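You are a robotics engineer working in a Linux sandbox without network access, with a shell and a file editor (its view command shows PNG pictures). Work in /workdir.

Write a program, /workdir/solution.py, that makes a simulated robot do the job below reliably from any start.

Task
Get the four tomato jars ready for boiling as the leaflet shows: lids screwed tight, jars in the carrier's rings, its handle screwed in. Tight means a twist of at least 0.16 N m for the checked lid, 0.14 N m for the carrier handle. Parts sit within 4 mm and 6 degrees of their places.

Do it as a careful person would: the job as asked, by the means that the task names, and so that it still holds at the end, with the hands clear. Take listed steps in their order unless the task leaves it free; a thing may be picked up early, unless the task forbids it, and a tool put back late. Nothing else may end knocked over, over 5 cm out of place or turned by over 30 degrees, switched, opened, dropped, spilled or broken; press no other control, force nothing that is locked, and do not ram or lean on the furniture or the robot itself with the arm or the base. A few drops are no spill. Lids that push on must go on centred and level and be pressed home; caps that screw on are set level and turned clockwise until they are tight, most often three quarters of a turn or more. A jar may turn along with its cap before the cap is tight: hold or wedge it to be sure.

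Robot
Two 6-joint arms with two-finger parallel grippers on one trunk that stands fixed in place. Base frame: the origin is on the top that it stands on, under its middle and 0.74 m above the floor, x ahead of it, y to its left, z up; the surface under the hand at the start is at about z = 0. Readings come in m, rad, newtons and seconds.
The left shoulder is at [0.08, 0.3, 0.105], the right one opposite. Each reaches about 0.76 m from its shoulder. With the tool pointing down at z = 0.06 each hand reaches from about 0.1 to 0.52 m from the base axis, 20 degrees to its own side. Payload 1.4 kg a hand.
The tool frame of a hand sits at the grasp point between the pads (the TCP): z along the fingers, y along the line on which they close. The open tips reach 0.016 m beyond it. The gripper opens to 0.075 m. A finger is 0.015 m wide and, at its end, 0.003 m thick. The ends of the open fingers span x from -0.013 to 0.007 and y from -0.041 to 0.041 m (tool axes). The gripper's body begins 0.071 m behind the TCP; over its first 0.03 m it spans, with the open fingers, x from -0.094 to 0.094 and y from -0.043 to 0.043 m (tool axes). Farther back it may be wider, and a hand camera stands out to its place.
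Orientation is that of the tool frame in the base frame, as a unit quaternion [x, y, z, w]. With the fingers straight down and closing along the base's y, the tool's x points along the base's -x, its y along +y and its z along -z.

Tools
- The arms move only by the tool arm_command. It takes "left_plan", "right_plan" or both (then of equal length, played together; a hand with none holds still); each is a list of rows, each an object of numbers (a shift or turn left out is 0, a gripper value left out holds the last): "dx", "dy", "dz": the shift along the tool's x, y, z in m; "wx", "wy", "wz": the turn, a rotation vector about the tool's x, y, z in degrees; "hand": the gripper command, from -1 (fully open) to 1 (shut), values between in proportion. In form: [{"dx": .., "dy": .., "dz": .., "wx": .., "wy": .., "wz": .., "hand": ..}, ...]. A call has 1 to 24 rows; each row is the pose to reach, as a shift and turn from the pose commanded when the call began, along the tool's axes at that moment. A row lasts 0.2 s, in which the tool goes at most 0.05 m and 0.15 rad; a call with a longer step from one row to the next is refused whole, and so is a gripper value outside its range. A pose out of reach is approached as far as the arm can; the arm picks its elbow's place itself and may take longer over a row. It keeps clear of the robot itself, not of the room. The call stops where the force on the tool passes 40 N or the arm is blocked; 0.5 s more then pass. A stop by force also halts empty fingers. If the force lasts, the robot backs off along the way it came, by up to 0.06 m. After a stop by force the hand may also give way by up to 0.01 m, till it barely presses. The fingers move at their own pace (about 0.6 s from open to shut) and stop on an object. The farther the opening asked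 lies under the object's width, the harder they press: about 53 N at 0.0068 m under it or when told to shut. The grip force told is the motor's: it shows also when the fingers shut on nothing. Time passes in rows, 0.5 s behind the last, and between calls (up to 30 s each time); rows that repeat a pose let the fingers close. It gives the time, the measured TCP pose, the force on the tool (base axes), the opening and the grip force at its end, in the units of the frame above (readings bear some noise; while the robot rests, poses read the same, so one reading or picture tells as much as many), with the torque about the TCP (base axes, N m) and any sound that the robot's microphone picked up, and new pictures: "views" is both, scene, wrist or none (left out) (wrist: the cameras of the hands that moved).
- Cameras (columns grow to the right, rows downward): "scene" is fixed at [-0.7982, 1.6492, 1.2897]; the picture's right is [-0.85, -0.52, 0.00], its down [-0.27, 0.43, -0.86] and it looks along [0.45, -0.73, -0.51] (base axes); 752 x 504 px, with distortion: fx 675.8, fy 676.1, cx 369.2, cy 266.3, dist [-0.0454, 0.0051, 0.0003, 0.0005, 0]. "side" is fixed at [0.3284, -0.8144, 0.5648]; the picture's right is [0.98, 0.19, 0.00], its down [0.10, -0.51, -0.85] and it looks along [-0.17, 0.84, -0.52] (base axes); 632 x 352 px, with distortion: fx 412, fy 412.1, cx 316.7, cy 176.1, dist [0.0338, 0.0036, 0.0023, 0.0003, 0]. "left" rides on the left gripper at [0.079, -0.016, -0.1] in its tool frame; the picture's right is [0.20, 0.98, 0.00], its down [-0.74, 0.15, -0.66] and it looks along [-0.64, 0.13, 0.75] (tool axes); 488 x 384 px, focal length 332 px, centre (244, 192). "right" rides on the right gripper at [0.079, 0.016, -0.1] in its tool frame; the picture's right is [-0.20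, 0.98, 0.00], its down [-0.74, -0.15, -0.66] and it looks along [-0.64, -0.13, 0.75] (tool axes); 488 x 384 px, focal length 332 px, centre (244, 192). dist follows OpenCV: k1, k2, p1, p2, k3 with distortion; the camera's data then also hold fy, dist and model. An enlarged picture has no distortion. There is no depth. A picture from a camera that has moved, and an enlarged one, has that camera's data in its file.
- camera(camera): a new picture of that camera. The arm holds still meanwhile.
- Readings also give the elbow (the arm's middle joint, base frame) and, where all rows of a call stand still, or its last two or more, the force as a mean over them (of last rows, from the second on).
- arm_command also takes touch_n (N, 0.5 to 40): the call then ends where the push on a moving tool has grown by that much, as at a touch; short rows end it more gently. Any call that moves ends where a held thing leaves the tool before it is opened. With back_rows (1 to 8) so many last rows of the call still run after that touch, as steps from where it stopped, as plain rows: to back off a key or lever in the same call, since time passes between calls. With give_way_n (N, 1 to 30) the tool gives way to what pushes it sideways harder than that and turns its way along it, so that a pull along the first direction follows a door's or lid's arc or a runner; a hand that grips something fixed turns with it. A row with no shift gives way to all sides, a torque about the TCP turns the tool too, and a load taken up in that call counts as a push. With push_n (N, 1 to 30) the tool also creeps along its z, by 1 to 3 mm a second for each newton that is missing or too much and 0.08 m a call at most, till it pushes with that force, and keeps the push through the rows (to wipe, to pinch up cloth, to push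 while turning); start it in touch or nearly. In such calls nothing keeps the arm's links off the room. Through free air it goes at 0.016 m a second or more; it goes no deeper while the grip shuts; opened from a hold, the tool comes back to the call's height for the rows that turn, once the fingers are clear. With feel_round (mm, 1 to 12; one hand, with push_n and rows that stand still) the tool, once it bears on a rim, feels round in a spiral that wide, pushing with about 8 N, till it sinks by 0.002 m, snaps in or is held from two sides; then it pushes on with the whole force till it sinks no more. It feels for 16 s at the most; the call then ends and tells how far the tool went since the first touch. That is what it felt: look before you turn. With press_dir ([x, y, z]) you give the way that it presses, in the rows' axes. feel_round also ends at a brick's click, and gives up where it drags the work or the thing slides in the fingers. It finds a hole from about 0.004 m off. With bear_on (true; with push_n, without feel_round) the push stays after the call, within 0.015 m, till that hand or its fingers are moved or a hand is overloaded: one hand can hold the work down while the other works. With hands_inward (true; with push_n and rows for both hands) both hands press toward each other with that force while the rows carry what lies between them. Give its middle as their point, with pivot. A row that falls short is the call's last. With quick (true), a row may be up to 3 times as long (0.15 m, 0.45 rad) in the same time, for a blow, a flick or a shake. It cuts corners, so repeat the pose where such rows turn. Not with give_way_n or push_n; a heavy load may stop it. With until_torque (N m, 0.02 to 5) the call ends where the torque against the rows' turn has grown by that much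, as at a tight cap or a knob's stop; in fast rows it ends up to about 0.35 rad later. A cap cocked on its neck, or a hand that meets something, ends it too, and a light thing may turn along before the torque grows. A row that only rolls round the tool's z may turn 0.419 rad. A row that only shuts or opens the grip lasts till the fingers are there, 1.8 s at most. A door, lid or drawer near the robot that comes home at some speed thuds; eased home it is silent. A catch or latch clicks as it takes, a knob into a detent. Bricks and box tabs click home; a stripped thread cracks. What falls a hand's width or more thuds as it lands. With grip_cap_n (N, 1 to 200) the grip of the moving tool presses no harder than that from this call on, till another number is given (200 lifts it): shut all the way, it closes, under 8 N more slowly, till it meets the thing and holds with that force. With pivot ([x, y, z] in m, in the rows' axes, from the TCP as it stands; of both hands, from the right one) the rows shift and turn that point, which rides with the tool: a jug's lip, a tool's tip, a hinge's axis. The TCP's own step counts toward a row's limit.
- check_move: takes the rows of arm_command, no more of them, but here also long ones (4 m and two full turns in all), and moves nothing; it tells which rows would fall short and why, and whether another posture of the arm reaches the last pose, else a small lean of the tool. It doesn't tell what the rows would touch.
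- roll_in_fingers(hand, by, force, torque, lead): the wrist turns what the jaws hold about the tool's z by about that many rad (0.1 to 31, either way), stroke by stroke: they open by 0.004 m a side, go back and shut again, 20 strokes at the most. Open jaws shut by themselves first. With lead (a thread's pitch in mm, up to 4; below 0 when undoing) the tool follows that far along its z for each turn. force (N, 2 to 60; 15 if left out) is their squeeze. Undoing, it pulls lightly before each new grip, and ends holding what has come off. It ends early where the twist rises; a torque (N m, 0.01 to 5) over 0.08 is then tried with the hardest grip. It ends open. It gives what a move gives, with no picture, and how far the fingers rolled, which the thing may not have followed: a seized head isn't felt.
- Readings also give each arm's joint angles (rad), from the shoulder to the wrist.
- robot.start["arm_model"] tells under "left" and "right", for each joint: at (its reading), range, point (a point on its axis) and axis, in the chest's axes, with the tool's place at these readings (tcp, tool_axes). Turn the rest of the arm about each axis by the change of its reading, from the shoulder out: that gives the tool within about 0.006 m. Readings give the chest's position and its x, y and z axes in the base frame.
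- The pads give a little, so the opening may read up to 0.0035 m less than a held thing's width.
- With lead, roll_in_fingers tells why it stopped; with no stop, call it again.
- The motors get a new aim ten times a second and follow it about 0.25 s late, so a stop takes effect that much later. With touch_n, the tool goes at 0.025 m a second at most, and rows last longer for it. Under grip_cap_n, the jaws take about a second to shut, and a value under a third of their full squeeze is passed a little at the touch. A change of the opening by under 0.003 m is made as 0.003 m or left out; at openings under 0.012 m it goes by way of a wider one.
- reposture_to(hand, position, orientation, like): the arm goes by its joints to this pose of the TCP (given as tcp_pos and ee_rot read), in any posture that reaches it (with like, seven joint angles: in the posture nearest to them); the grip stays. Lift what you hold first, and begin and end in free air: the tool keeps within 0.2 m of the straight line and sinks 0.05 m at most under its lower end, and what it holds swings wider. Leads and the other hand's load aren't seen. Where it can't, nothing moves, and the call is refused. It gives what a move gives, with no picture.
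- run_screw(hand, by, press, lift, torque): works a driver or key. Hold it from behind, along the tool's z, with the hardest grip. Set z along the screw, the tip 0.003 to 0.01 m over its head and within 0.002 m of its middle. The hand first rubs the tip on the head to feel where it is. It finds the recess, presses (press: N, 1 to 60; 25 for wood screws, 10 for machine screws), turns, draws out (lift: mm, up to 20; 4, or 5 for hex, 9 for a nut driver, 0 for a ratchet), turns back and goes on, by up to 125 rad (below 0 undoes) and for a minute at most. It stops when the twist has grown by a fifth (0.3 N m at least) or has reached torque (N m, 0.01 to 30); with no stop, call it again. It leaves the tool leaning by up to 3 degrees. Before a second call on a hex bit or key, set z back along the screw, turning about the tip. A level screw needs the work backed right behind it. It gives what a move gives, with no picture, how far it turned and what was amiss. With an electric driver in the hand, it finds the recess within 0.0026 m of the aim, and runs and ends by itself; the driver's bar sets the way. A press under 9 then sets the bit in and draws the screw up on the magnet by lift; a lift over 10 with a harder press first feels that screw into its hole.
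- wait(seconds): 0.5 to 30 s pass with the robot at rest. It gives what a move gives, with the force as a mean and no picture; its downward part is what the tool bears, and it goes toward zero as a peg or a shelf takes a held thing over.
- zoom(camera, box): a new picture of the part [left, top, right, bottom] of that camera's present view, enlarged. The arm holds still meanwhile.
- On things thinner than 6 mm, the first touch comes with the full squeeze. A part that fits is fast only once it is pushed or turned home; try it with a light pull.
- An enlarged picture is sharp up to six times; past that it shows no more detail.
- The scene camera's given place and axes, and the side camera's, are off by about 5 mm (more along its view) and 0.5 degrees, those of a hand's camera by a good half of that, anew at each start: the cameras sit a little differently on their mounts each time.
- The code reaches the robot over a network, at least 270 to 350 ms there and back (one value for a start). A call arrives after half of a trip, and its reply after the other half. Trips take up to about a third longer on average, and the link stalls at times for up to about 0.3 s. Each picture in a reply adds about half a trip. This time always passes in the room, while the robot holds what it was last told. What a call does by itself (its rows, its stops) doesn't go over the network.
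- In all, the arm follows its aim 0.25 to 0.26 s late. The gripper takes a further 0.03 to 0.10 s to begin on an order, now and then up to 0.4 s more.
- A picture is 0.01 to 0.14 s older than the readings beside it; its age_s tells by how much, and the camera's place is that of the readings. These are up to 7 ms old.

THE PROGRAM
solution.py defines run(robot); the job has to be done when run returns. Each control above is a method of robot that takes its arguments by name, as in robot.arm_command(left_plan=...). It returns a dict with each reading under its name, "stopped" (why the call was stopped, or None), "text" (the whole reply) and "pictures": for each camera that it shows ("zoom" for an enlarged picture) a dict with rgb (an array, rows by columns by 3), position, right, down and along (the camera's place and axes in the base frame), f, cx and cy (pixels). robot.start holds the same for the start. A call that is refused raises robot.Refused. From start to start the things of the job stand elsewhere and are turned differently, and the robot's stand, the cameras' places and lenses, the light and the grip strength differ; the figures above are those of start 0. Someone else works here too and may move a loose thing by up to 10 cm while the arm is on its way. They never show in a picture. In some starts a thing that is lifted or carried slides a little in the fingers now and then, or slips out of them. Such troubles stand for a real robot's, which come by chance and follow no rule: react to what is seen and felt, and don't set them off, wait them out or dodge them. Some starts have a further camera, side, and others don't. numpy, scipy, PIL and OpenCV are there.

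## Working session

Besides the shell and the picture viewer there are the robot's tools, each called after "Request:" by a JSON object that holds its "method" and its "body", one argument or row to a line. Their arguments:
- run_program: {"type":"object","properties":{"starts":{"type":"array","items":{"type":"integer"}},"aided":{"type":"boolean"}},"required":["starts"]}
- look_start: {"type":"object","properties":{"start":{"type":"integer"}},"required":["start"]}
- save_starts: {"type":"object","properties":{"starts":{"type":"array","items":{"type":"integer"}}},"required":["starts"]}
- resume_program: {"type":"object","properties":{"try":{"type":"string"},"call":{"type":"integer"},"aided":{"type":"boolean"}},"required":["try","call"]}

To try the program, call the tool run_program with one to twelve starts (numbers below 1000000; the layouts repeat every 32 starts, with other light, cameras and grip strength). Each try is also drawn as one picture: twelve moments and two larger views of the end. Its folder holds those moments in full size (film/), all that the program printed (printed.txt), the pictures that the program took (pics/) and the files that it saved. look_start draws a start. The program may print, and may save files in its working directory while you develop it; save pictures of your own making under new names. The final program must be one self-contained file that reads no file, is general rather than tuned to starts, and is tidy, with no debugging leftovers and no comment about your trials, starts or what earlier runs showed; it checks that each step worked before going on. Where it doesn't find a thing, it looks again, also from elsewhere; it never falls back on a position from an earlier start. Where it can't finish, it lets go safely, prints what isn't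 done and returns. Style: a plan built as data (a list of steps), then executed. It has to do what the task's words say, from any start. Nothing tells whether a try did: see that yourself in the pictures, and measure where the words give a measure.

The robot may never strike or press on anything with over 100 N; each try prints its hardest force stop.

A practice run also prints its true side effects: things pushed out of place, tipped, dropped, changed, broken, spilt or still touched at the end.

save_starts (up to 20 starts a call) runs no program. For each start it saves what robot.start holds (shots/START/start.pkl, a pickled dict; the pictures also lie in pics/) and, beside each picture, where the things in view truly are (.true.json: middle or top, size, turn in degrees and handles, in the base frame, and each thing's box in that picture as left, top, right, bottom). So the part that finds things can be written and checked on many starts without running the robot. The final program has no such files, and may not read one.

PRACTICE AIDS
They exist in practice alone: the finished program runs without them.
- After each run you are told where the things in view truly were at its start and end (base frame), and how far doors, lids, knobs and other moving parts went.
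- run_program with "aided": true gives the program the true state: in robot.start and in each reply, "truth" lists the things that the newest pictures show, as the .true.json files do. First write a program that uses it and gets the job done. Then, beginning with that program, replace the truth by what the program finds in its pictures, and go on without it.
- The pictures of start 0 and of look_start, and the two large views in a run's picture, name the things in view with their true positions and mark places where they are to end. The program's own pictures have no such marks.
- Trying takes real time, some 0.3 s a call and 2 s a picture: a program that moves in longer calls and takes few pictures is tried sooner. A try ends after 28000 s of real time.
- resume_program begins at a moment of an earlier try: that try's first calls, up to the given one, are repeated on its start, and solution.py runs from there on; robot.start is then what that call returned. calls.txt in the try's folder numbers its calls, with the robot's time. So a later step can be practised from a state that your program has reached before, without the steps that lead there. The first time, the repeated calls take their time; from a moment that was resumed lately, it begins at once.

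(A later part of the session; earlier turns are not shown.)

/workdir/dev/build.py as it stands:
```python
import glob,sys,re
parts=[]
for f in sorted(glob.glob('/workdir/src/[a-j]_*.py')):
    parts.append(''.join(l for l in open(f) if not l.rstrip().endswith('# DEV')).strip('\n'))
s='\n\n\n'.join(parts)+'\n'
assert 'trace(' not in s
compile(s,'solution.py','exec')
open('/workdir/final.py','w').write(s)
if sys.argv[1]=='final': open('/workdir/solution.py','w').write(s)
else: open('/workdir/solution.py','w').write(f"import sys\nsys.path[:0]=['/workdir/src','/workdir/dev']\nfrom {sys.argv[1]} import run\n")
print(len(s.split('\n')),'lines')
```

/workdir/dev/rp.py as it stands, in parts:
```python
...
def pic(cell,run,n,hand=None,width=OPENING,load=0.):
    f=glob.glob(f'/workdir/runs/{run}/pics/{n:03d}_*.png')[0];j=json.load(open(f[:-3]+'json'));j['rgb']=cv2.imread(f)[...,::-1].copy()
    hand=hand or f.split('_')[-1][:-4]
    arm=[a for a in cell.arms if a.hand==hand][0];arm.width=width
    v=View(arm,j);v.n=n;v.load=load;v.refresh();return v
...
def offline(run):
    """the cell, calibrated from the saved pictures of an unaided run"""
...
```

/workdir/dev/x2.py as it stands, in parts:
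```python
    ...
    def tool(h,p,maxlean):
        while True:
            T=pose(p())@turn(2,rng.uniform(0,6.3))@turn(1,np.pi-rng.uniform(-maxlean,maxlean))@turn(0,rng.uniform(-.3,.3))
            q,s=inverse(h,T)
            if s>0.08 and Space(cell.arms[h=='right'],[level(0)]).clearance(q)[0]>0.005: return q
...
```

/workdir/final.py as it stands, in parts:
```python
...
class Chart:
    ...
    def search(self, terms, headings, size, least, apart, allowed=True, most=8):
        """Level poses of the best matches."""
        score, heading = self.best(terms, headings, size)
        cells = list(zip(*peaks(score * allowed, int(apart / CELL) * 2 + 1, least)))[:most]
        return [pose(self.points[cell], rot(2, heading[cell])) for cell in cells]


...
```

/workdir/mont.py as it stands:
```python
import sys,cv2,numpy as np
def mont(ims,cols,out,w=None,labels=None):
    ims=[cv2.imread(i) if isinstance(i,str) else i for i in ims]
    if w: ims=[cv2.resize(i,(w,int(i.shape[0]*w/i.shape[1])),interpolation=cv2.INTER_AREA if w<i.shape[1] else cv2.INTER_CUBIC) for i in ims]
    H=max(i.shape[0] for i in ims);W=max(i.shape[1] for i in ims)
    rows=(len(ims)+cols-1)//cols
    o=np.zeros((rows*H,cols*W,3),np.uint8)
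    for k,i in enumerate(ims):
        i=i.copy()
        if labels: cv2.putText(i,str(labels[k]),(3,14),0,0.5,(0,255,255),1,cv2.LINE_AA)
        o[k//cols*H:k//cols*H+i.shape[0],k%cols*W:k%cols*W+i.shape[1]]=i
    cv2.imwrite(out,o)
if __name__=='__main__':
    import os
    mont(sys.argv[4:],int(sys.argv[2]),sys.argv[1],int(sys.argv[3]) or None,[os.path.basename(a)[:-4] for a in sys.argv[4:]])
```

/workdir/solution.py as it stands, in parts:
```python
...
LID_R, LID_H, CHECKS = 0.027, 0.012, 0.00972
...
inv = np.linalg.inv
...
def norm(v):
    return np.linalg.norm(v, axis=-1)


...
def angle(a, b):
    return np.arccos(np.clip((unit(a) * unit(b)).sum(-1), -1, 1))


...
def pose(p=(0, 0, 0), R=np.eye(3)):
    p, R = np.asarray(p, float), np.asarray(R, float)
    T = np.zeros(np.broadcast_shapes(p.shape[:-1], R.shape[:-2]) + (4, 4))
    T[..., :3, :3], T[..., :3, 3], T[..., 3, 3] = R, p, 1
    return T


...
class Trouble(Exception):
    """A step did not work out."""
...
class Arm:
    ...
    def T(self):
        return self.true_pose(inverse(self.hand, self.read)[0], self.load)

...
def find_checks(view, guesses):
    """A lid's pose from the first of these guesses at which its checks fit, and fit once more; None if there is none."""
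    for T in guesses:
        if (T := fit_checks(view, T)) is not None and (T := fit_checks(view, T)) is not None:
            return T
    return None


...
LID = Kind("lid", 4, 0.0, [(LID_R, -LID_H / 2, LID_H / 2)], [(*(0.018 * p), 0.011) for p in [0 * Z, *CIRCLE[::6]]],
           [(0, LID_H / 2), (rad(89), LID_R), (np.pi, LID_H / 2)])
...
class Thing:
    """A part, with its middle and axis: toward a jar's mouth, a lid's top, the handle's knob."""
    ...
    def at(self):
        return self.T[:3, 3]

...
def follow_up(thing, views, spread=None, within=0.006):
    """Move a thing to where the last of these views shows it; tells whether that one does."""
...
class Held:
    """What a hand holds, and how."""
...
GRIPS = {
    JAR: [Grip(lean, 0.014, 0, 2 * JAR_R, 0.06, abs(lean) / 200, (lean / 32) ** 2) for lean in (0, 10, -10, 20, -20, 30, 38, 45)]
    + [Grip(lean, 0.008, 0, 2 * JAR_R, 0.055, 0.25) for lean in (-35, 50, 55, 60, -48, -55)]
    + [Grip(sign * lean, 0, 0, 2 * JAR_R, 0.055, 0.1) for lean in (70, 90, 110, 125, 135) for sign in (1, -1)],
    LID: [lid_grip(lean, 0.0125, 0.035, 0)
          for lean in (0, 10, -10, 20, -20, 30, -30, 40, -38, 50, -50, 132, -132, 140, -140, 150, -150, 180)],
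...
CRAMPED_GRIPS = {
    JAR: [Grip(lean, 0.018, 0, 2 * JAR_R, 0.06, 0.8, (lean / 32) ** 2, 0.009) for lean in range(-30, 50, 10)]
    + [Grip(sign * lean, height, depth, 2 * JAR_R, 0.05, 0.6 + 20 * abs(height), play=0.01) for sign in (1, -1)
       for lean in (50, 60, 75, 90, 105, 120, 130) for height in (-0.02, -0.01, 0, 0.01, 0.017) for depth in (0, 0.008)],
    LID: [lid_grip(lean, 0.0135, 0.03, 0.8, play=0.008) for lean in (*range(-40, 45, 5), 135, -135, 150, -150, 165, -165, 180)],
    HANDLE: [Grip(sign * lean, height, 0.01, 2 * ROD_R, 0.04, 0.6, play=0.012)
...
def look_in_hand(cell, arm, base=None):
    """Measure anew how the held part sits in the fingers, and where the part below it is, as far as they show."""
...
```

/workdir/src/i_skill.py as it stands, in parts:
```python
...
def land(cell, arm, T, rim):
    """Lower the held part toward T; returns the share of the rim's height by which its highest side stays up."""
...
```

```bash
cd /workdir; grep -n "def fit_checks" -A52 solution.py; cat > dev/q60.py <<'E'
from rp import *
run='059_start160028'
cell=offline(run)
arm=[a for a in cell.arms if a.hand=='right'][0]
v=pic(cell,run,616,width=0.053)
print('tool axis',v.tool[:3,2].round(2),'x',v.tool[:3,0].round(2))
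grips=GRIPS[LID]+CRAMPED_GRIPS[LID]
grip=min(grips,key=lambda g:angle((v.tool@inv(g.T))[:3,2],Z))
print('lean',np.degrees(angle(grip.T[:3,2],-Z)),grip.T[:3,2])
thing=Thing(LID,pose([0,0,0]))
arm.held=Held(thing,grip)
for n in (616,627,629,638,640):
    v=pic(cell,run,n,width=0.053)
    cell.view=lambda a:v
    ex=v.tool@inv(arm.held.grip.T)
    fc=find_checks(v,[ex])
    look_in_hand(cell,arm)
    share=(thing.at[2]+LID_R*norm(thing.T[:2,2])-0.091)/0.006
    print(n,'tool',(v.tool[:3,3]*1e3).round(1),'exp',(ex[:3,3]*1e3).round(1),np.degrees(angle(ex[:3,2],Z)).round(1),'checks',fc is not None,'got',(thing.at*1e3).round(1),np.degrees(angle(thing.T[:3,2],Z)).round(1),thing.T[:2,2].round(2),'share',round(share,2),'graze',(90-np.degrees(angle(v.T[:3,3]-thing.at,thing.T[:3,2]))).round(1))
    t2=Thing(LID,ex); ok=follow_up(t2,[v],[0.004,0.004,0.12,0.12],0.01); print('    outline',ok,(t2.at*1e3).round(1),np.degrees(angle(t2.T[:3,2],Z)).round(1),t2.T[:2,2].round(2))
E
cd dev; python3 q60.py
```

```text
969:def fit_checks(view, T):
970-    """A lid's pose from the checks on its top, which show a tilt better than its outline does; None if they don't fit.
971-
972-    The checks repeat, so of the places that fit alike, the one counts at which the top takes in most of them."""
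973-    points, red = seen_checks(view, T, 0.022)
974-    if len(points) < 400:
975-        return None
976-    rays = apply(T, points) - view.T[:3, 3]
977-    spread = np.array([0.003, 0.003, 0.003, 0.15, 0.15, 0])
978-
979-    def misfit(x):
980-        local = inv(T @ twist(x * spread) @ turn(2, x[5]))
981-        eye, ways = apply(local, view.T[:3, 3]), rays @ local[:3, :3].T
982-        return np.r_[checks(eye + ways * (LID_H / 2 - eye[2]) / ways[:, 2:]) - red / red.std(), x[:5]]
983-    starts = [min(np.column_stack(grid([-0.4, 0.4], [-0.4, 0.4], [0], [0], [tilt], rad(np.arange(0, 360, 6)))),
984-                  key=lambda x: norm(misfit(x))) for tilt in (-1, 0, 1)]
985-    best = min((least_squares(misfit, start, max_nfev=20) for start in starts), key=lambda fit: fit.cost)
986-    T = T @ twist(best.x * spread) @ turn(2, best.x[5])
987-    points, red = seen_checks(view, T, 0.036)
988-    middles = CHECKS / 2 * np.column_stack(grid(range(-2, 3), range(-2, 3), [0]))
989-    taken = norm((points - middles[:, None])[..., :2]) < 0.024
990-    middle = middles[np.argmax(taken @ (checks(points) * np.tanh(2 * red)) - 7000 * norm(middles))]
991-    points, red = seen_checks(view, T @ pose(middle), 0.022)
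992-    return T @ pose(middle) if len(points) >= 400 and np.std(checks(points + middle) - red / red.std()) < 0.6 else None
993-
994-
995-def find_checks(view, guesses):
996-    """A lid's pose from the first of these guesses at which its checks fit, and fit once more; None if there is none."""
997-    for T in guesses:
998-        if (T := fit_checks(view, T)) is not None and (T := fit_checks(view, T)) is not None:
999-            return T
1000-    return None
1001-
1002-
1003-def match_edges(view, model, near, reach, before=None):
1004-    """Where, level with a near place, an upright model lies best on a picture's edges, and how well (up to 1).
1005-
1006-    Edges that an earlier picture from the same place shows too do not count."""
1007-    scale = view.f / norm(view.T[:3, 3] - near)
1008-
1009-    def slopes(view):
1010-        light = cv2.GaussianBlur(np.log(view.rgb.astype(np.float32).mean(-1) + 40), (0, 0), 0.0002 * scale)
1011-        return np.dstack(np.gradient(light)[::-1]) * np.float32(0.001 * scale)
1012-    slope = slopes(view)
1013-    if before is not None:
1014-        slope *= np.minimum(norm(slope - slopes(before)) / (norm(slope) + 1e-3), 1)[..., None]
1015-    for step in (reach / 40, 0.00003):
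1016-        parts = [part for body in model for part in outline([body], view.T[:3, 3] - near)]
1017-        points, along = (np.vstack(rows) for rows in zip(*parts))
1018-        ways = unit(view.project(near + points + 1e-4 * along) - view.project(near + points))
1019-        places = chart(near, 40 * step, step, near[2]).reshape(-1, 3)
1020-        there = sample(slope, view.project(places[:, None] + points))
1021-        strength = np.abs((there * ways[:, ::-1] * [1, -1]).sum(-1)) - np.abs((there * ways).sum(-1))
2 16 18 [0.3 0.1 0. ]
tool axis [ 0.2  0.5 -0.9] x [-0.3 -0.8 -0.5]
lean 29.999999999999993 [ 0.5  0.  -0.9]
    checks
    in hand lid[267 194 142] t1 True [-0.9  0.   0.9  0.   0.6  0. ]
616 tool [263.6 187.  154.2] exp [266.9 195.2 140.8] 0.1 checks True got [266.5 194.4 141.8] 0.7 [0. 0.] share 8.51 graze 25.6
    outline True [268.8 197.9 140.1] 0.3 [0. 0.]
    checks
    in hand lid[269 194  91] t8 True [-1.1  0.   0.3  0.   8.8  0. ]
627 tool [266.8 187.3 102.6] exp [270.  195.   90.4] 1.2 checks True got [269.4 194.   90.7] 7.7 [0.1 0.1] share 0.56 graze 16.8
    outline True [271.7 198.3  88.8] 7.2 [0.1 0.1]
    checks
    in hand lid[269 194  91] t8 True [-0.4  0.   0.1  0.   0.1  0. ]
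629 tool [266.9 187.4 102.4] exp [269.6 194.1  90.5] 7.7 checks True got [269.3 193.8  90.7] 7.7 [0.1 0.1] share 0.55 graze 16.7
    outline True [271.  196.6  89.5] 7.5 [0.1 0.1]
    in hand lid[273 201  94] t4 False [ 0.  0. -0.  0.  0.  0.]
638 tool [269.7 192.5 103.9] exp [273.2 200.9  93.8] 3.8 checks False got [273.2 200.9  93.8] 3.8 [-0.  -0.1] share 0.76 graze 16.8
    outline False [273.2 200.9  93.8] 3.8 [-0.  -0.1]
    in hand lid[275 205  91] t5 False [ 0.  0. -0.  0.  0.  0.]
640 tool [271.  196.3 101.4] exp [274.5 204.9  91.5] 5.1 checks False got [274.5 204.9  91.5] 5.1 [-0.  -0.1] share 0.48 graze 16.8
    outline False [274.5 204.9  91.5] 5.1 [-0.  -0.1]
```

```bash
cd /workdir; sed -n 70,200p src/i_skill.py; ls -d runs/05[0-7]_* | cut -d_ -f1 | uniq -c; grep -h -i -B3 -A3 "land" runs/057_*/notes.txt | head -70
```

```text
        trace("last look", thing, shown)  # DEV
        if not shown and (thing.missed_at is None or norm(thing.at - thing.missed_at) > 0.005):
            thing.missed_at = thing.at
            return False
        T = same_hold(T, thing.T, grip)
    take_hold(cell, arm, grip, T, thing.kind.name)
    arm.held = Held(thing, grip.as_it_lies(inv(arm.T) @ thing.T))
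    if arm.glide(room_above(cell, arm, arm.T, LIFT), 0.015) not in (None, FELL_SHORT):
        raise Trouble(f"the {thing.kind.name} did not come up")
    return True


def look_in_hand(cell, arm, base=None):
    """Measure anew how the held part sits in the fingers, and where the part below it is, as far as they show."""
    thing, grip = arm.held.thing, arm.held.grip
    view = cell.view(arm)
    thing.T = expected = view.tool @ inv(grip.T)
    tilt = 0.12 if thing.kind is LID else 0.01
    shown = thing.kind is not HANDLE and thing.in_sight(view) > 0.4 and follow_up(thing, [view], [0.004, 0.004, tilt, tilt], 0.01)
    if thing.kind is LID and (T := find_checks(view, [thing.T, expected])) is not None:
        thing.T, shown = T, True
        trace("checks")  # DEV
    elif thing.kind is LID and thing.upright:
        thing.T, shown = expected, False
    if shown:
        arm.held.grip = grip.as_it_lies(inv(view.tool) @ thing.T)
    trace("in hand", thing, shown, untwist(grip.T @ inv(arm.held.grip.T)) * [1e3, 1e3, 1e3, 57, 57, 57])  # DEV
    if base is not None:
        view.hide(thing.spheres())
        if base.in_sight(view) > 0.35:
            shown = follow_up(base, [view], [0.003, 0.0005, 0.002, 0.002])
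            trace("base", base, shown)  # DEV


def bring_over(cell, arm, places, rise=LIFT, base=None):
    """Bring the held part high over the best of these places, which go with the base; returns the tool's goal."""
    thing = arm.held.thing
    cell.park(cell.other(arm))
    for _ in range(3):
        grip, was = arm.held.grip, base and base.at
        place, T = best_hold(cell, arm, thing, places, grip, rise)
        cell.go(arm, inverse(arm.hand, room_above(cell, arm, T, rise))[0])
        look_in_hand(cell, arm, base)
        if base is not None:
            places = place = pose((base.at - was) * [1, 1, 0]) @ place[None]
        if angle(grip.T[2, :3], arm.held.grip.T[2, :3]) < 0.06:
            break
    T = same_hold(T, place.reshape(4, 4), arm.held.grip)
    arm.settle(raised(T, arm.T[2, 3] - T[2, 3]), 0.002, 2)
    return T


def hover(arm, T, height):
    """Come down to a height over T. Each of the last steps corrects the one before, so no joint has to turn back."""
    if arm.glide(raised(T, min(height + 0.011, arm.T[2, 3] - T[2, 3])), 0.012):
        raise Trouble(f"the {arm.held.thing.kind.name} was stopped on its way down")
    for left in (0.008, 0.0055, 0.0035, 0.002, 0.001, 0.0005, 0):
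        arm.settle(raised(T, height + left), 0, 1)
        if left < 0.003 and norm((arm.T - T)[:2, 3]) < 0.0006:
            break
    trace("hover", arm, raised(T, height))  # DEV


def let_go(arm):
    thing, grip = arm.held.thing, arm.held.grip
    thing.T, thing.views, arm.held = arm.T @ inv(grip.T), [], None
    open_fingers(arm, grip)
    arm.glide(backed(thing.T @ grip.T, grip.back), 0.015)
    return thing


def put_down(cell, arm, places):
    """Put the held part on the best of these free places."""
    T = bring_over(cell, arm, places)
    with cell.risking(T):
        hover(arm, T, 0.014)
        met = arm.lower(T[2, 3] - 0.018)
        trace("down", arm, T, met, arm.held.thing)  # DEV
        if not met or arm.T[2, 3] - T[2, 3] > 0.012:
            raise Trouble(f"the {arm.held.thing.kind.name} did not come to rest where it should")
    let_go(arm)


def land(cell, arm, T, rim):
    """Lower the held part toward T; returns the share of the rim's height by which its highest side stays up."""
    thing, level = arm.held.thing, (T @ inv(arm.held.grip.T))[2, 3]
    if not arm.lower(T[2, 3] - 0.012):
        raise Trouble(f"the {thing.kind.name} met nothing to rest on")
    for push in (10, 0):
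        look_in_hand(cell, arm)
        share = (thing.at[2] + thing.kind.radius * norm(thing.T[:2, 2]) - level) / rim
        trace("down", arm, T, thing, round(float(share), 2))  # DEV
        if not push or not 0.25 < share < 0.8:
            return share
        arm.press(push, 5)


def put_home(cell, arm, T, rim, play):
    """Lower the held part into its seat, where the tool is at T. The seat has a rim so high, and so much play.

    A part that lands on the rim is lifted and tried at the likeliest spot that is left; it leans away from the seat."""
    thing, place = arm.held.thing, (T @ inv(arm.held.grip.T))[:3, 3]
    spots = chart(place, 4 * play, play / 4, place[2]).reshape(-1, 3)
    chance = np.exp(-norm(spots - place) / (0.6 * play))
    with cell.risking(T):
        for k in range(8):
            hover(arm, T, rim + play / 2)
            over = (arm.T @ inv(arm.held.grip.T))[:3, 3]
            if land(cell, arm, T, rim) < 0.5 + 0.03 * k:
                return
            away = (np.array([over, thing.at])[:, None] - spots) * [1, 1, 0]
            chance *= (0.02 + ramp(norm(away).min(0), 0.5 * play, 1.5 * play)) * (0.2 + ramp(unit(away[1]) @ thing.T[:3, 2], 0, 0.1))
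            arm.glide(raised(arm.T, 0.014), 0.012)
            T = same_hold(T, pose(spots[chance.argmax()]), arm.held.grip)
            if Space(arm, cell.shapes(arm), arm.held.grip.opening).rate(T[None], 0.005)[1][0] < -0.004:
                break
        raise Trouble(f"the {thing.kind.name} did not go into its place")


def watch_stud(cell, holder, T):
    """Bring the free arm to where it sees the stud while the holder goes down to T; returns its view and the stud's top."""
    arm, near = cell.other(holder), apply(cell.carrier, STUD_TOP * Z)
    low = [robot_shape(holder.hand, inverse(holder.hand, raised(T, by))[0], holder.width) for by in (0, 0.05, 0.1)]
    shapes, screens = cell.shapes(arm) + low + holder.held.thing.shapes(), cell.obstacles([holder.held.thing]) + low
    tried = np.zeros((0, 1, 3))
    for _ in range(3):
        q = cell.vantage(arm, near, near, (0.27, 0.31, 0.35, 0.4), (0.28, 0.35, 0.43), shapes, screens,
                         lambda ways: 4 * ramp(angle(ways, tried), 0.3, 0.1).sum(0))[1]
        if q is None:
            break
        cell.go(arm, q, OPENING)
      1 runs/050
      2 runs/051
      1 runs/052
     10 runs/053
     12 runs/054
      8 runs/056
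      8 runs/057
```

```bash
cd /workdir; for r in $(ls -d runs/* | cut -d_ -f1 | uniq); do n=$(cat ${r}_*/notes.txt 2>/dev/null | grep -c " checks"); [ "$n" -gt 0 ] && echo $r $n; done; f=$(ls runs/057_*/notes.txt | head -1); grep -n -B4 -A8 " down .*lid" $f | head -60; grep -n "def lower" -A32 solution.py;  grep -n "def press" -A16 solution.py
```

```text
runs/037 106
runs/038 50
runs/039 3
runs/040 7
runs/042 3
runs/046 30
runs/051 6
runs/057 69
115- 850.7 c356 v108 base jar[376 -14  50] t0 h-76 err[-0.5  1.1 -0.1] tt0 ty139 True
116- 858.3 c362 v108 hover r[372.3 -16.4 112.7] F[-5.2 -3.9 -1.9] M-0.03 w51.9 g44 off[-0.4  0.2  2.3] 0.2deg
117- 865.9 c365 v109 checks
118- 865.9 c365 v109 in hand lid[374 -14  91] t0 h138 err[-0.5  1.1 -0.1] tt0 ty1 True [ 0.   0.  -0.   0.  -0.1  0. ]
119: 865.9 c365 v109 down r[371.9 -16.7 103.4] F[4.4 4.3 6.9] M-0.01 w51.9 g45 off[-0.9 -0.1 -0. ] 0.3deg lid[374 -14  91] t0 h138 err[-0.5  1.1 -0.1] tt0 ty1 0.0
120- 869.5 c367 v109 TROUBLE set lid 1 on its jar forced
121- 957.9 c416 v131 carrier [-1.7  1.9  3. ]
122- 957.9 c416 v131 found lid[ 385 -230   14] t1 h151 err[-0.4  0.7 -1.8] tt0 ty45 0.91
123- 957.9 c416 v131 found lid[ 392 -330   12] t17 h-90 err[ 0.1  0.1 -2.3] tt18 ty87 0.89
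124- 957.9 c416 v131 found lid[374 -14  92] t3 h156 err[-1.2  1.3  1. ] tt0 ty1 0.74
125- 957.9 c416 v131 found lid[ 146 -193    7] t1 h3 err[-0.7  1.3  1.4] tt0 ty142 0.71
126- 969.8 c420 v133 inspect handle[ 404 -129   21] t93 h87 err[-0.6  0.8  2.5] tt93 ty89 2 2
127- 969.8 c420 v133 found handle[ 404 -129   21] t93 h87 err[-0.6  0.8  2.5] tt93 ty89 0.54
--
141-1010.5 c443 v142 base jar[294 -13  50] t0 h0 err[ 0.  -0.3  0. ] tt0 ty-114 False
142-1020.4 c451 v142 hover r[295.7 -13.9 109.3] F[-2.4 -2.4 -0.6] M-0.02 w52.2 g44 off[-0.4  0.2 -0.5] 0.2deg
143-1027.8 c454 v143 checks
144-1027.8 c454 v143 in hand lid[294 -14  91] t1 h-100 err[ 0.2 -0.  -0.4] tt1 ty143 True [ 0.1  0.  -0.   0.  -0.9  0. ]
145:1027.8 c454 v143 down r[296.4 -15.  102.5] F[1.  1.6 6.5] M-0.02 w52.2 g45 off[ 0.3 -0.8 -0.3] 0.8deg lid[294 -14  91] t1 h-100 err[ 0.2 -0.  -0.4] tt1 ty143 -0.0
146-1036.7 c460 v145 inspect lid[293 -13  90] t2 h-33 err[-0.8  0.3 -1.2] tt0 ty143 2 2
147-1036.7 c460 v145 confirm lid[293 -13  90] t2 h-33 err[-0.8  0.3 -1.2] tt0 ty143 True True [-0.8  0.6 -1.2]
148-1036.7 c460 v145 STEP set lid 3 on its jar
149-1056.0 c466 v147 inspect jar[374  69  52] t0 h112 err[-0.8  0.8  2.3] tt0 ty158 2 2
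150-1056.0 c466 v147 again jar[374  69  52] t0 h112 err[-0.8  0.8  2.3] tt0 ty158
151-1066.8 c471 v149 inspect lid[ 147 -193    6] t1 h-18 err[-0.2  1.  -0.2] tt0 ty142 2 2
152-1066.8 c471 v149 plan lid[ 147 -193    6] t1 h-18 err[-0.2  1.  -0.2] tt0 ty142 1.7 left 3 None
153-1078.7 c475 v150 last look lid[ 147 -193    5] t1 h-91 err[ 0.4  0.6 -0.5] tt0 ty142 True
--
158-1095.3 c486 v151 base jar[375  69  50] t0 h112 err[0.3 0.9 0.2] tt0 ty158 True
159-1107.3 c495 v151 hover l[370.2  75.  110.6] F[-2.1  0.7  0.4] M0.00 w52.6 g49 off[ 0.3 -0.8  0.8] 0.2deg
160-1114.7 c498 v152 checks
161-1114.7 c498 v152 in hand lid[375  68  90] t1 h-133 err[-1.4  0.2 -1.2] tt1 ty-145 True [ 0.5  0.  -0.   0.   0.5  0. ]
162:1114.7 c498 v152 down l[368.7  75.2 101.6] F[ 3.5 -0.5  8. ] M-0.05 w52.6 g48 off[-1.2 -0.6 -1.3] 0.4deg lid[375  68  90] t1 h-133 err[-1.4  0.2 -1.2] tt1 ty-145 -0.16
163-1118.3 c500 v152 TROUBLE set lid 3 on its jar forced
164-1208.9 c550 v174 carrier [ 1.3 -4.1 -0. ]
165-1208.9 c550 v174 found lid[ 392 -330   12] t17 h-90 err[ 0.  -0.  -2.2] tt18 ty87 0.88
166-1208.9 c550 v174 found lid[375  69  92] t2 h168 err[-1.3  0.8  0.7] tt0 ty-145 0.84
167-1219.5 c554 v176 inspect handle[ 404 -130   19] t93 h87 err[-0.5 -0.4  0.3] tt93 ty89 2 2
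168-1219.5 c554 v176 found handle[ 404 -130   19] t93 h87 err[-0.5 -0.4  0.3] tt93 ty89 0.45
169-1231.7 c559 v178 inspect lid[375  69  89] t1 h-77 err[-0.8  0.9 -2.2] tt0 ty-145 2 2
170-1231.7 c559 v178 confirm lid[375  69  89] t1 h-77 err[-0.8  0.9 -2.2] tt0 ty-145 True True [-0.   0.  -2.2]
--
181-1273.4 c579 v185 in hand lid[291  70 132] t1 h-25 err[0.3 0.4 0.1] tt1 ty-40 True [-0.7  0.   0.7  0.   0.6  0. ]
182-1281.1 c585 v185 hover r[294.5  68.6 113.9] F[2.4 3.3 0.8] M-0.03 w52.4 g45 off[0.3 0.3 2.6] 0.1deg
183-1288.5 c588 v186 checks
184-1288.5 c588 v186 in hand lid[293  70  90] t0 h74 err[-1.2  0.8 -1.1] tt0 ty-41 True [ 0.1  0.   0.   0.  -1.2  0. ]
185:1288.5 c588 v186 down r[293.1  69.7 103.1] F[-2.  -4.6  5.6] M0.00 w52.2 g44 off[-1.1  1.4 -1.1] 1.0deg lid[293  70  90] t0 h74 err[-1.2  0.8 -1.1] tt0 ty-41 -0.15
186-1293.0 c590 v186 TROUBLE set lid 4 on its jar forced
187-1383.8 c640 v208 carrier [ 1.2 -7.1 -0. ]
188-1383.8 c640 v208 found lid[293  69  92] t0 h139 err[-1.5  1.3  1. ] tt0 ty-41 0.73
189-1393.8 c644 v210 inspect handle[ 405 -130   20] t93 h87 err[-0.2 -0.1  0.6] tt93 ty89 2 2
190-1393.8 c644 v210 found handle[ 405 -130   20] t93 h87 err[-0.2 -0.1  0.6] tt93 ty89 0.39
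191-1405.2 c649 v212 inspect lid[293  69  89] t4 h164 err[-1.   1.1 -2.3] tt0 ty-41 2 2
192-1405.2 c649 v212 confirm lid[293  69  89] t4 h164 err[-1.   1.1 -2.3] tt0 ty-41 True True [-1.1  0.7 -2.3]
193-1405.2 c649 v212 STEP set the handle on its stud
571:    def lower(self, floor):
572-        """Sink under a light push; tells whether the tool came to rest above this height."""
573-        while self.T[2, 3] > floor:
574-            if self.press(4, 14) < 0.002:
575-                return True
576-        return False
577-
578-    def set_grip(self, width):
579-        self.send(self.aim[None], grip=1 - 2 * width / OPENING)
580-
581-    def look(self, at=None, radius=0.0):
582-        """A picture; enlarged round a point if one is given."""
583-        if at is not None:
584-            p = apply(inv(self.T @ self.mount), at)
585-            full = self.lens
586-            size = np.array(full["rgb"].shape[1::-1])
587-            half = size / 2 * max(2 * radius * full["f"] / p[2] / size[1], 1 / 5)
588-            if p[2] > 0 and half[0] < 0.45 * size[0]:
589-                mid = np.clip(p[:2] / p[2] * full["f"] + [full["cx"], full["cy"]], half, size - half)
590-                corners = [int(v) for v in np.r_[mid - half, mid + half]]
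591-                return View(self, self.robot.zoom(camera=self.hand, box=corners)["pictures"]["zoom"])
592-        return View(self, self.robot.camera(camera=self.hand)["pictures"][self.hand])
593-
594-
595-# ---------------------------------------------------------------------------
596-# The carrier's drain holes: they place the carrier and calibrate the arms
597-# ---------------------------------------------------------------------------
598-
599-
600-def sample(image, pixels, border=0):
601-    """The picture's values at a 2-d array of pixel positions."""
602-    pixels = np.clip(pixels, -9, 9999).astype(np.float32)
603-    return cv2.remap(image, pixels[..., 0], pixels[..., 1], cv2.INTER_LINEAR, borderValue=(border,) * 4)
562:    def pressing(self, force):
563-        return {"push_n": force, "press_dir": [float(v) for v in -self.T[2, :3]]}
564-
565:    def press(self, force, rows):
566-        """Push down with a force for so many rows; returns how far the tool sank."""
567-        height = self.T[2, 3]
568-        self.send(np.array(rows * [self.aim]), **self.pressing(force))
569-        return height - self.T[2, 3]
570-
571-    def lower(self, floor):
572-        """Sink under a light push; tells whether the tool came to rest above this height."""
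573-        while self.T[2, 3] > floor:
574-            if self.press(4, 14) < 0.002:
575-                return True
576-        return False
577-
578-    def set_grip(self, width):
579-        self.send(self.aim[None], grip=1 - 2 * width / OPENING)
580-
581-    def look(self, at=None, radius=0.0):
```

```bash
cd /workdir; cat > dev/q61.py <<'E'
import glob,re,numpy as np
num=lambda s:np.array([float(x) for x in s.split()])
rows={'lid':[],'jar':[]}
for f in sorted(glob.glob('runs/*/notes.txt')):
    if int(f.split('/')[1][:3])<37: continue
    L=open(f).read().splitlines()
    for i,l in enumerate(L):
        m=re.search(r' down [lr]\[.*off\[(.*?)\] (\S+)deg (lid|jar)\[(.*?)\] t(\d+) h\S+ err\[(.*?)\] tt(\d+) ty\S+ (\S+)$',l)
        if m:
            nxt=[x for x in L[i+1:i+6] if ' confirm ' in x or ' hover ' in x or ' down ' in x or 'TROUBLE' in x]
            rows[m[3]].append((np.linalg.norm(num(m[1])[:2]).round(1),float(m[2]),int(m[5]),int(m[7]),np.linalg.norm(num(m[6])[:2]).round(1),float(m[8]),' True ' in L[i-1],f.split('/')[1],nxt[0][16:] if nxt else ''))
for k,r in rows.items():
    print(k,len(r),'unseen',sum(not x[6] for x in r),'off pct',np.percentile([x[0] for x in r if x[5]<.5],[50,90,99,100]))
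    for x in r:
        if x[0]>(2.5 if k=='lid' else 4) or x[5]>.25 or (k=='lid' and not x[6]): print('  ',*x)
E
python3 dev/q61.py
```

```text
lid 142 unseen 1 off pct [1.2 2.6 3.4 3.4]
   2.6 0.7 0 0 1.4 -0.16 True 037_start33 confirm lid[364  92  88] t0 h-43 err[ 0.1 -0.5 -2.7] tt0 ty-105 True True [ 0.9  0.3 -2.7]
   3.4 1.0 0 0 1.4 -0.22 True 037_start35  confirm lid[297 169  90] t1 h65 err[-0.1 -0.  -1.1] tt0 ty39 True True [-0.   4.1 -1.1]
   2.4 0.8 3 3 0.9 1.42 True 037_start39  hover r[ 276.7 -184.   111.1] F[1.  1.3 1.2] M0.01 w52.2 g41 off[-0.1  0.2  1.5] 0.3deg
   4.7 1.4 2 2 0.1 1.19 True 037_start39  hover r[ 278.6 -184.   111.8] F[ 0.3 -0.1  1.8] M-0.03 w52.2 g41 off[-0.1  0.2  2.2] 0.2deg
   5.5 1.7 2 2 0.5 1.12 True 037_start39  hover r[ 274.6 -182.4  111.4] F[1.2 1.1 1.1] M-0.01 w52.2 g41 off[ 0.  -0.4  2. ] 0.3deg
   5.1 1.9 1 2 0.9 1.08 True 037_start39  hover r[ 276.7 -186.   109.9] F[-0.4 -2.2 -1.4] M0.05 w52.2 g42 off[-0.1  0.4  0.7] 0.2deg
   4.3 1.7 2 2 0.6 1.2 True 037_start39  hover r[ 273.5 -185.6  111.5] F[2.2 2.1 0.9] M0.05 w52.2 g42 off[-0.4 -0.2  2.2] 0.3deg
   5.0 1.8 2 2 0.5 1.23 True 037_start39  hover r[ 277.2 -188.4  110.6] F[ 0.3  0.3 -0.5] M-0.01 w52.2 g42 off[0.4 0.4 1.3] 0.3deg
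   4.7 1.5 1 2 0.6 1.16 True 037_start39  hover r[ 274.5 -188.   110.6] F[1.4 2.6 1.3] M0.00 w52.2 g42 off[0.2 0.3 1.3] 0.3deg
   3.2 1.3 1 2 1.0 1.19 True 037_start39  TROUBLE set lid 2 on its jar the lid did not go into its place
   2.8 1.4 0 0 1.0 -0.4 True 037_start40  confirm lid[287 173  89] t1 h52 err[ 2.1 -0.4 -2.5] tt0 ty34 True True [ 2.1  3.5 -2.5]
   2.8 1.2 0 0 2.5 -0.05 True 037_start45  confirm lid[403 114  90] t1 h-60 err[ 0.9 -0.4 -1.4] tt0 ty97 True True [-0.2  0.9 -1.4]
   3.0 1.4 0 0 1.8 -0.29 True 037_start56  confirm lid[200 183  89] t1 h28 err[ 1.6 -1.1 -1.8] tt0 ty111 True True [ 2.1  3.4 -1.8]
   3.2 1.4 0 0 1.4 -0.17 True 037_start61  confirm lid[282 139  91] t1 h-18 err[ 1.6 -1.  -0.2] tt0 ty-165 True True [ 2.1  3.3 -0.2]
   0.7 0.3 0 1 0.3 1.03 True 038_start1  hover l[363.2  89.9 111. ] F[-0.3 -1.1  0.8] M0.02 w52.0 g41 off[0.3 0.4 2.6] 0.3deg
   2.8 2.2 1 0 1.5 -0.18 True 038_start1  confirm lid[283  99  89] t2 h-15 err[ 0.2 -0.9 -1.7] tt0 ty169 True True [ 2.   1.1 -1.7]
   3.1 1.3 2 1 0.5 0.02 True 038_start1  confirm lid[288 179  89] t1 h-132 err[-0.5  0.1 -2. ] tt0 ty11 True True [ 0.3 -1.4 -2. ]
   3.1 1.3 0 0 2.8 -0.13 True 038_start11  confirm lid[321  54  89] t1 h-34 err[ 0.5 -0.7 -1.5] tt0 ty-159 True True [ 1.8 -0.1 -1.5]
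   3.4 1.8 1 0 1.2 -0.21 True 038_start22  confirm lid[291  79  89] t1 h69 err[ 2.2  1.  -1.7] tt0 ty-174 True True [-0.8  3.2 -1.7]
   0.1 0.4 1 1 1.4 0.92 True 040_start18 5 hover l[234.2 166.7 111.8] F[-1.1  1.2 -0.1] M-0.01 w52.4 g44 off[-0.1 -0.5  2.8] 0.4deg
   1.7 0.9 1 180 101.3 1.12 False 042_start5 hover r[402.5  87.7 109. ] F[-2.4 -2.5 -2.1] M0.01 w52.1 g46 off[-0.2 -0.1  2.8] 0.2deg
   3.4 1.3 0 0 2.2 -0.0 True 046_start1040  confirm lid[421  93  89] t1 h-4 err[ 1.4 -0.6 -2.3] tt0 ty138 True True [ 1.1  1.4 -2.3]
   2.9 0.9 2 2 1.9 0.29 True 046_start1040  down l[429.5 174.  101.9] F[ 0.4 -1.4 10.5] M-0.08 w52.6 g51 off[ 2.3  2.1 -1.6] 1.1deg lid[429 174  90] t2 h-14 err[ 1.2  1.  -0.5] tt1 ty110 0.05
   3.1 1.1 2 1 1.6 0.05 True 046_start1040  confirm lid[428 173  89] t1 h-3 err[ 1.3 -0.  -2.4] tt0 ty110 True True [ 1.7  1.7 -2.4]
   1.4 0.8 1 1 1.2 0.97 True 046_start32031 hover r[411.1 -21.2 111.5] F[2.3 2.6 1.7] M0.02 w51.9 g42 off[-0.1  0.2  1. ] 0.3deg
   1.3 0.2 10 10 1.6 1.06 True 046_start32031  TROUBLE set lid 2 on its jar the lid did not go into its place
   2.6 0.9 0 0 1.1 -0.17 True 051_start96031  confirm lid[421 -14  89] t0 h-30 err[ 2.6  2.  -2.2] tt0 ty20 True True [ 0.5  1.3 -2.2]
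   0.8 1.2 1 0 0.9 0.93 True 057_start128031 hover r[411.2 -20.5 106.3] F[4.7 4.2 2.8] M0.00 w52.2 g42 off[ 0.   0.8 -1.2] 0.2deg
   1.9 0.3 7 7 1.2 0.91 True 057_start131  hover l[291.6 172.  110. ] F[ 0.8  0.  -0.1] M0.01 w51.9 g60 off[ 0.5 -0.2  1.4] 0.3deg
   0.4 0.5 1 1 1.2 0.98 True 057_start150 hover r[305.6  -4.7 109. ] F[3.3 3.3 3.1] M0.00 w52.5 g50 off[-0.7  0.4 -0.8] 0.2deg
   0.6 0.2 1 1 2.2 0.98 True 057_start150 hover r[308.7  -6.5 111.8] F[-1.7 -0.8 -0.4] M-0.02 w52.5 g50 off[0.3 0.1 2. ] 0.3deg
jar 181 unseen 30 off pct [1.1  2.   2.76 3.6 ]
   0.1 0.2 1 1 3.7 1.1 True 038_start17  hover r[345.4 -55.4  87.8] F[ 0.2  1.  -1.1] M0.01 w55.1 g47 off[-0.4 -0.3  1.3] 0.1deg
   0.9 0.2 1 0 3.1 1.12 True 038_start17  hover r[337.1 -58.4  87.4] F[ 1.5  2.9 -1.4] M-0.03 w55.1 g48 off[ 0.4 -0.4  0.2] 0.2deg
   0.3 0.2 1 2 6.5 1.19 True 053_start123  hover l[200.   75.2  86.6] F[ 1.  -2.2 13.8] M0.03 w55.4 g54 off[-0.2  0.3  2.2] 0.2deg
   0.4 0.3 1 1 5.8 1.16 True 053_start123  hover l[200.2  81.   87.5] F[ 1.  -3.2  4.4] M0.04 w55.4 g54 off[0.3 0.1 2.3] 0.2deg
   0.3 0.2 1 1 4.3 1.16 True 053_start123  hover l[192.3  71.8  88.3] F[ 3.2 -4.1 -1.1] M0.04 w55.4 g53 off[-0.5  0.   2.4] 0.2deg
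   0.5 0.6 1 1 3.6 1.13 True 053_start123  hover l[192.4  81.8  88.7] F[-0.3 -0.7 -0.7] M0.03 w55.4 g54 off[0.3 0.  2.5] 0.2deg
   0.4 0.5 1 2 3.9 1.16 False 053_start96031  hover l[341.7 -24.8  91.6] F[-1.5  2.2 -2. ] M0.02 w54.6 g44 off[-0.5  0.3  1.8] 0.2deg
   0.4 0.7 1 2 4.4 1.16 False 053_start96031  hover l[340.5 -17.9  91.7] F[ 4.9 -6.5  2.3] M0.00 w54.6 g45 off[0.3 0.2 2. ] 0.2deg
   0.4 0.4 1 2 3.0 1.1 True 053_start96031  hover l[345.5 -20.9  93.7] F[ 1.8 -3.1 -0.2] M0.01 w54.6 g43 off[ 0.5 -0.   3. ] 0.1deg
   0.7 0.3 0 1 3.6 1.1 False 053_start96031  hover l[334.5 -21.1  93.7] F[-2.5  3.8 -2.6] M-0.02 w54.6 g44 off[ 0.5 -0.2  3. ] 0.4deg
```

```bash
cd /workdir; python3 - <<'E'
p='src/i_skill.py'; s=open(p).read()
old='''            if land(cell, arm, T, rim) < 0.5 + 0.03 * k:
                return
'''
new='''            share = land(cell, arm, T, rim)
            if norm((thing.at - over)[:2]) > 3 * play:
                raise Trouble(f"the {thing.kind.name} slid aside as it landed")
            if share < 0.5 + 0.03 * k:
                return
'''
assert s.count(old)==1
open(p,'w').write(s.replace(old,new))
E
cd dev; python3 build.py final; diff final_058.txt ../solution.py; cp ../solution.py final_060.txt; sed -n '/^def carry_out/,$p' ../solution.py; grep -n "def risking" -A12 ../solution.py
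```

```text
2432 lines
1952c1952,1955
<             if land(cell, arm, T, rim) < 0.5 + 0.03 * k:
---
>             share = land(cell, arm, T, rim)
>             if norm((thing.at - over)[:2]) > 3 * play:
>                 raise Trouble(f"the {thing.kind.name} slid aside as it landed")
>             if share < 0.5 + 0.03 * k:
def carry_out(cell, plan):
    """Do the first step that is not done, again and again; returns the steps that remain."""
    while True:
        remaining = [step for step in plan if not step.done(cell, *step.args)]
        if not remaining or remaining[0].tries == TRIES:
            return remaining
        step = remaining[0]
        step.tries += 1
        with reported(step.name):
            step.act(cell, *step.args)
            continue
        with reported("find the parts again"):
            recover(cell)


def run(robot):
    cell = Cell(robot)
    remaining = carry_out(cell, make_plan())
    clear_hands(cell)
    print("Not done: " + "; ".join(step.name for step in remaining) if remaining else "All done.")
1345:    def risking(self, T):
1346-        """Remember a tool pose if the work there goes wrong."""
1347-        try:
1348-            yield
1349-        except Trouble:
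1350-            self.misses.append(T)
1351-            raise
1352-
1353-    def bad_luck(self, T):
1354-        """A cost for tool poses like those at which something went wrong."""
1355-        return sum(3 * ramp(norm(T[:, :3, 3] - miss[:3, 3]), 0.03, 0.01) * ramp(norm((T - miss)[:, :3, :2]).sum(1), 0.8, 0.3)
1356-                   for miss in self.misses) + np.zeros(len(T))
1357-
```

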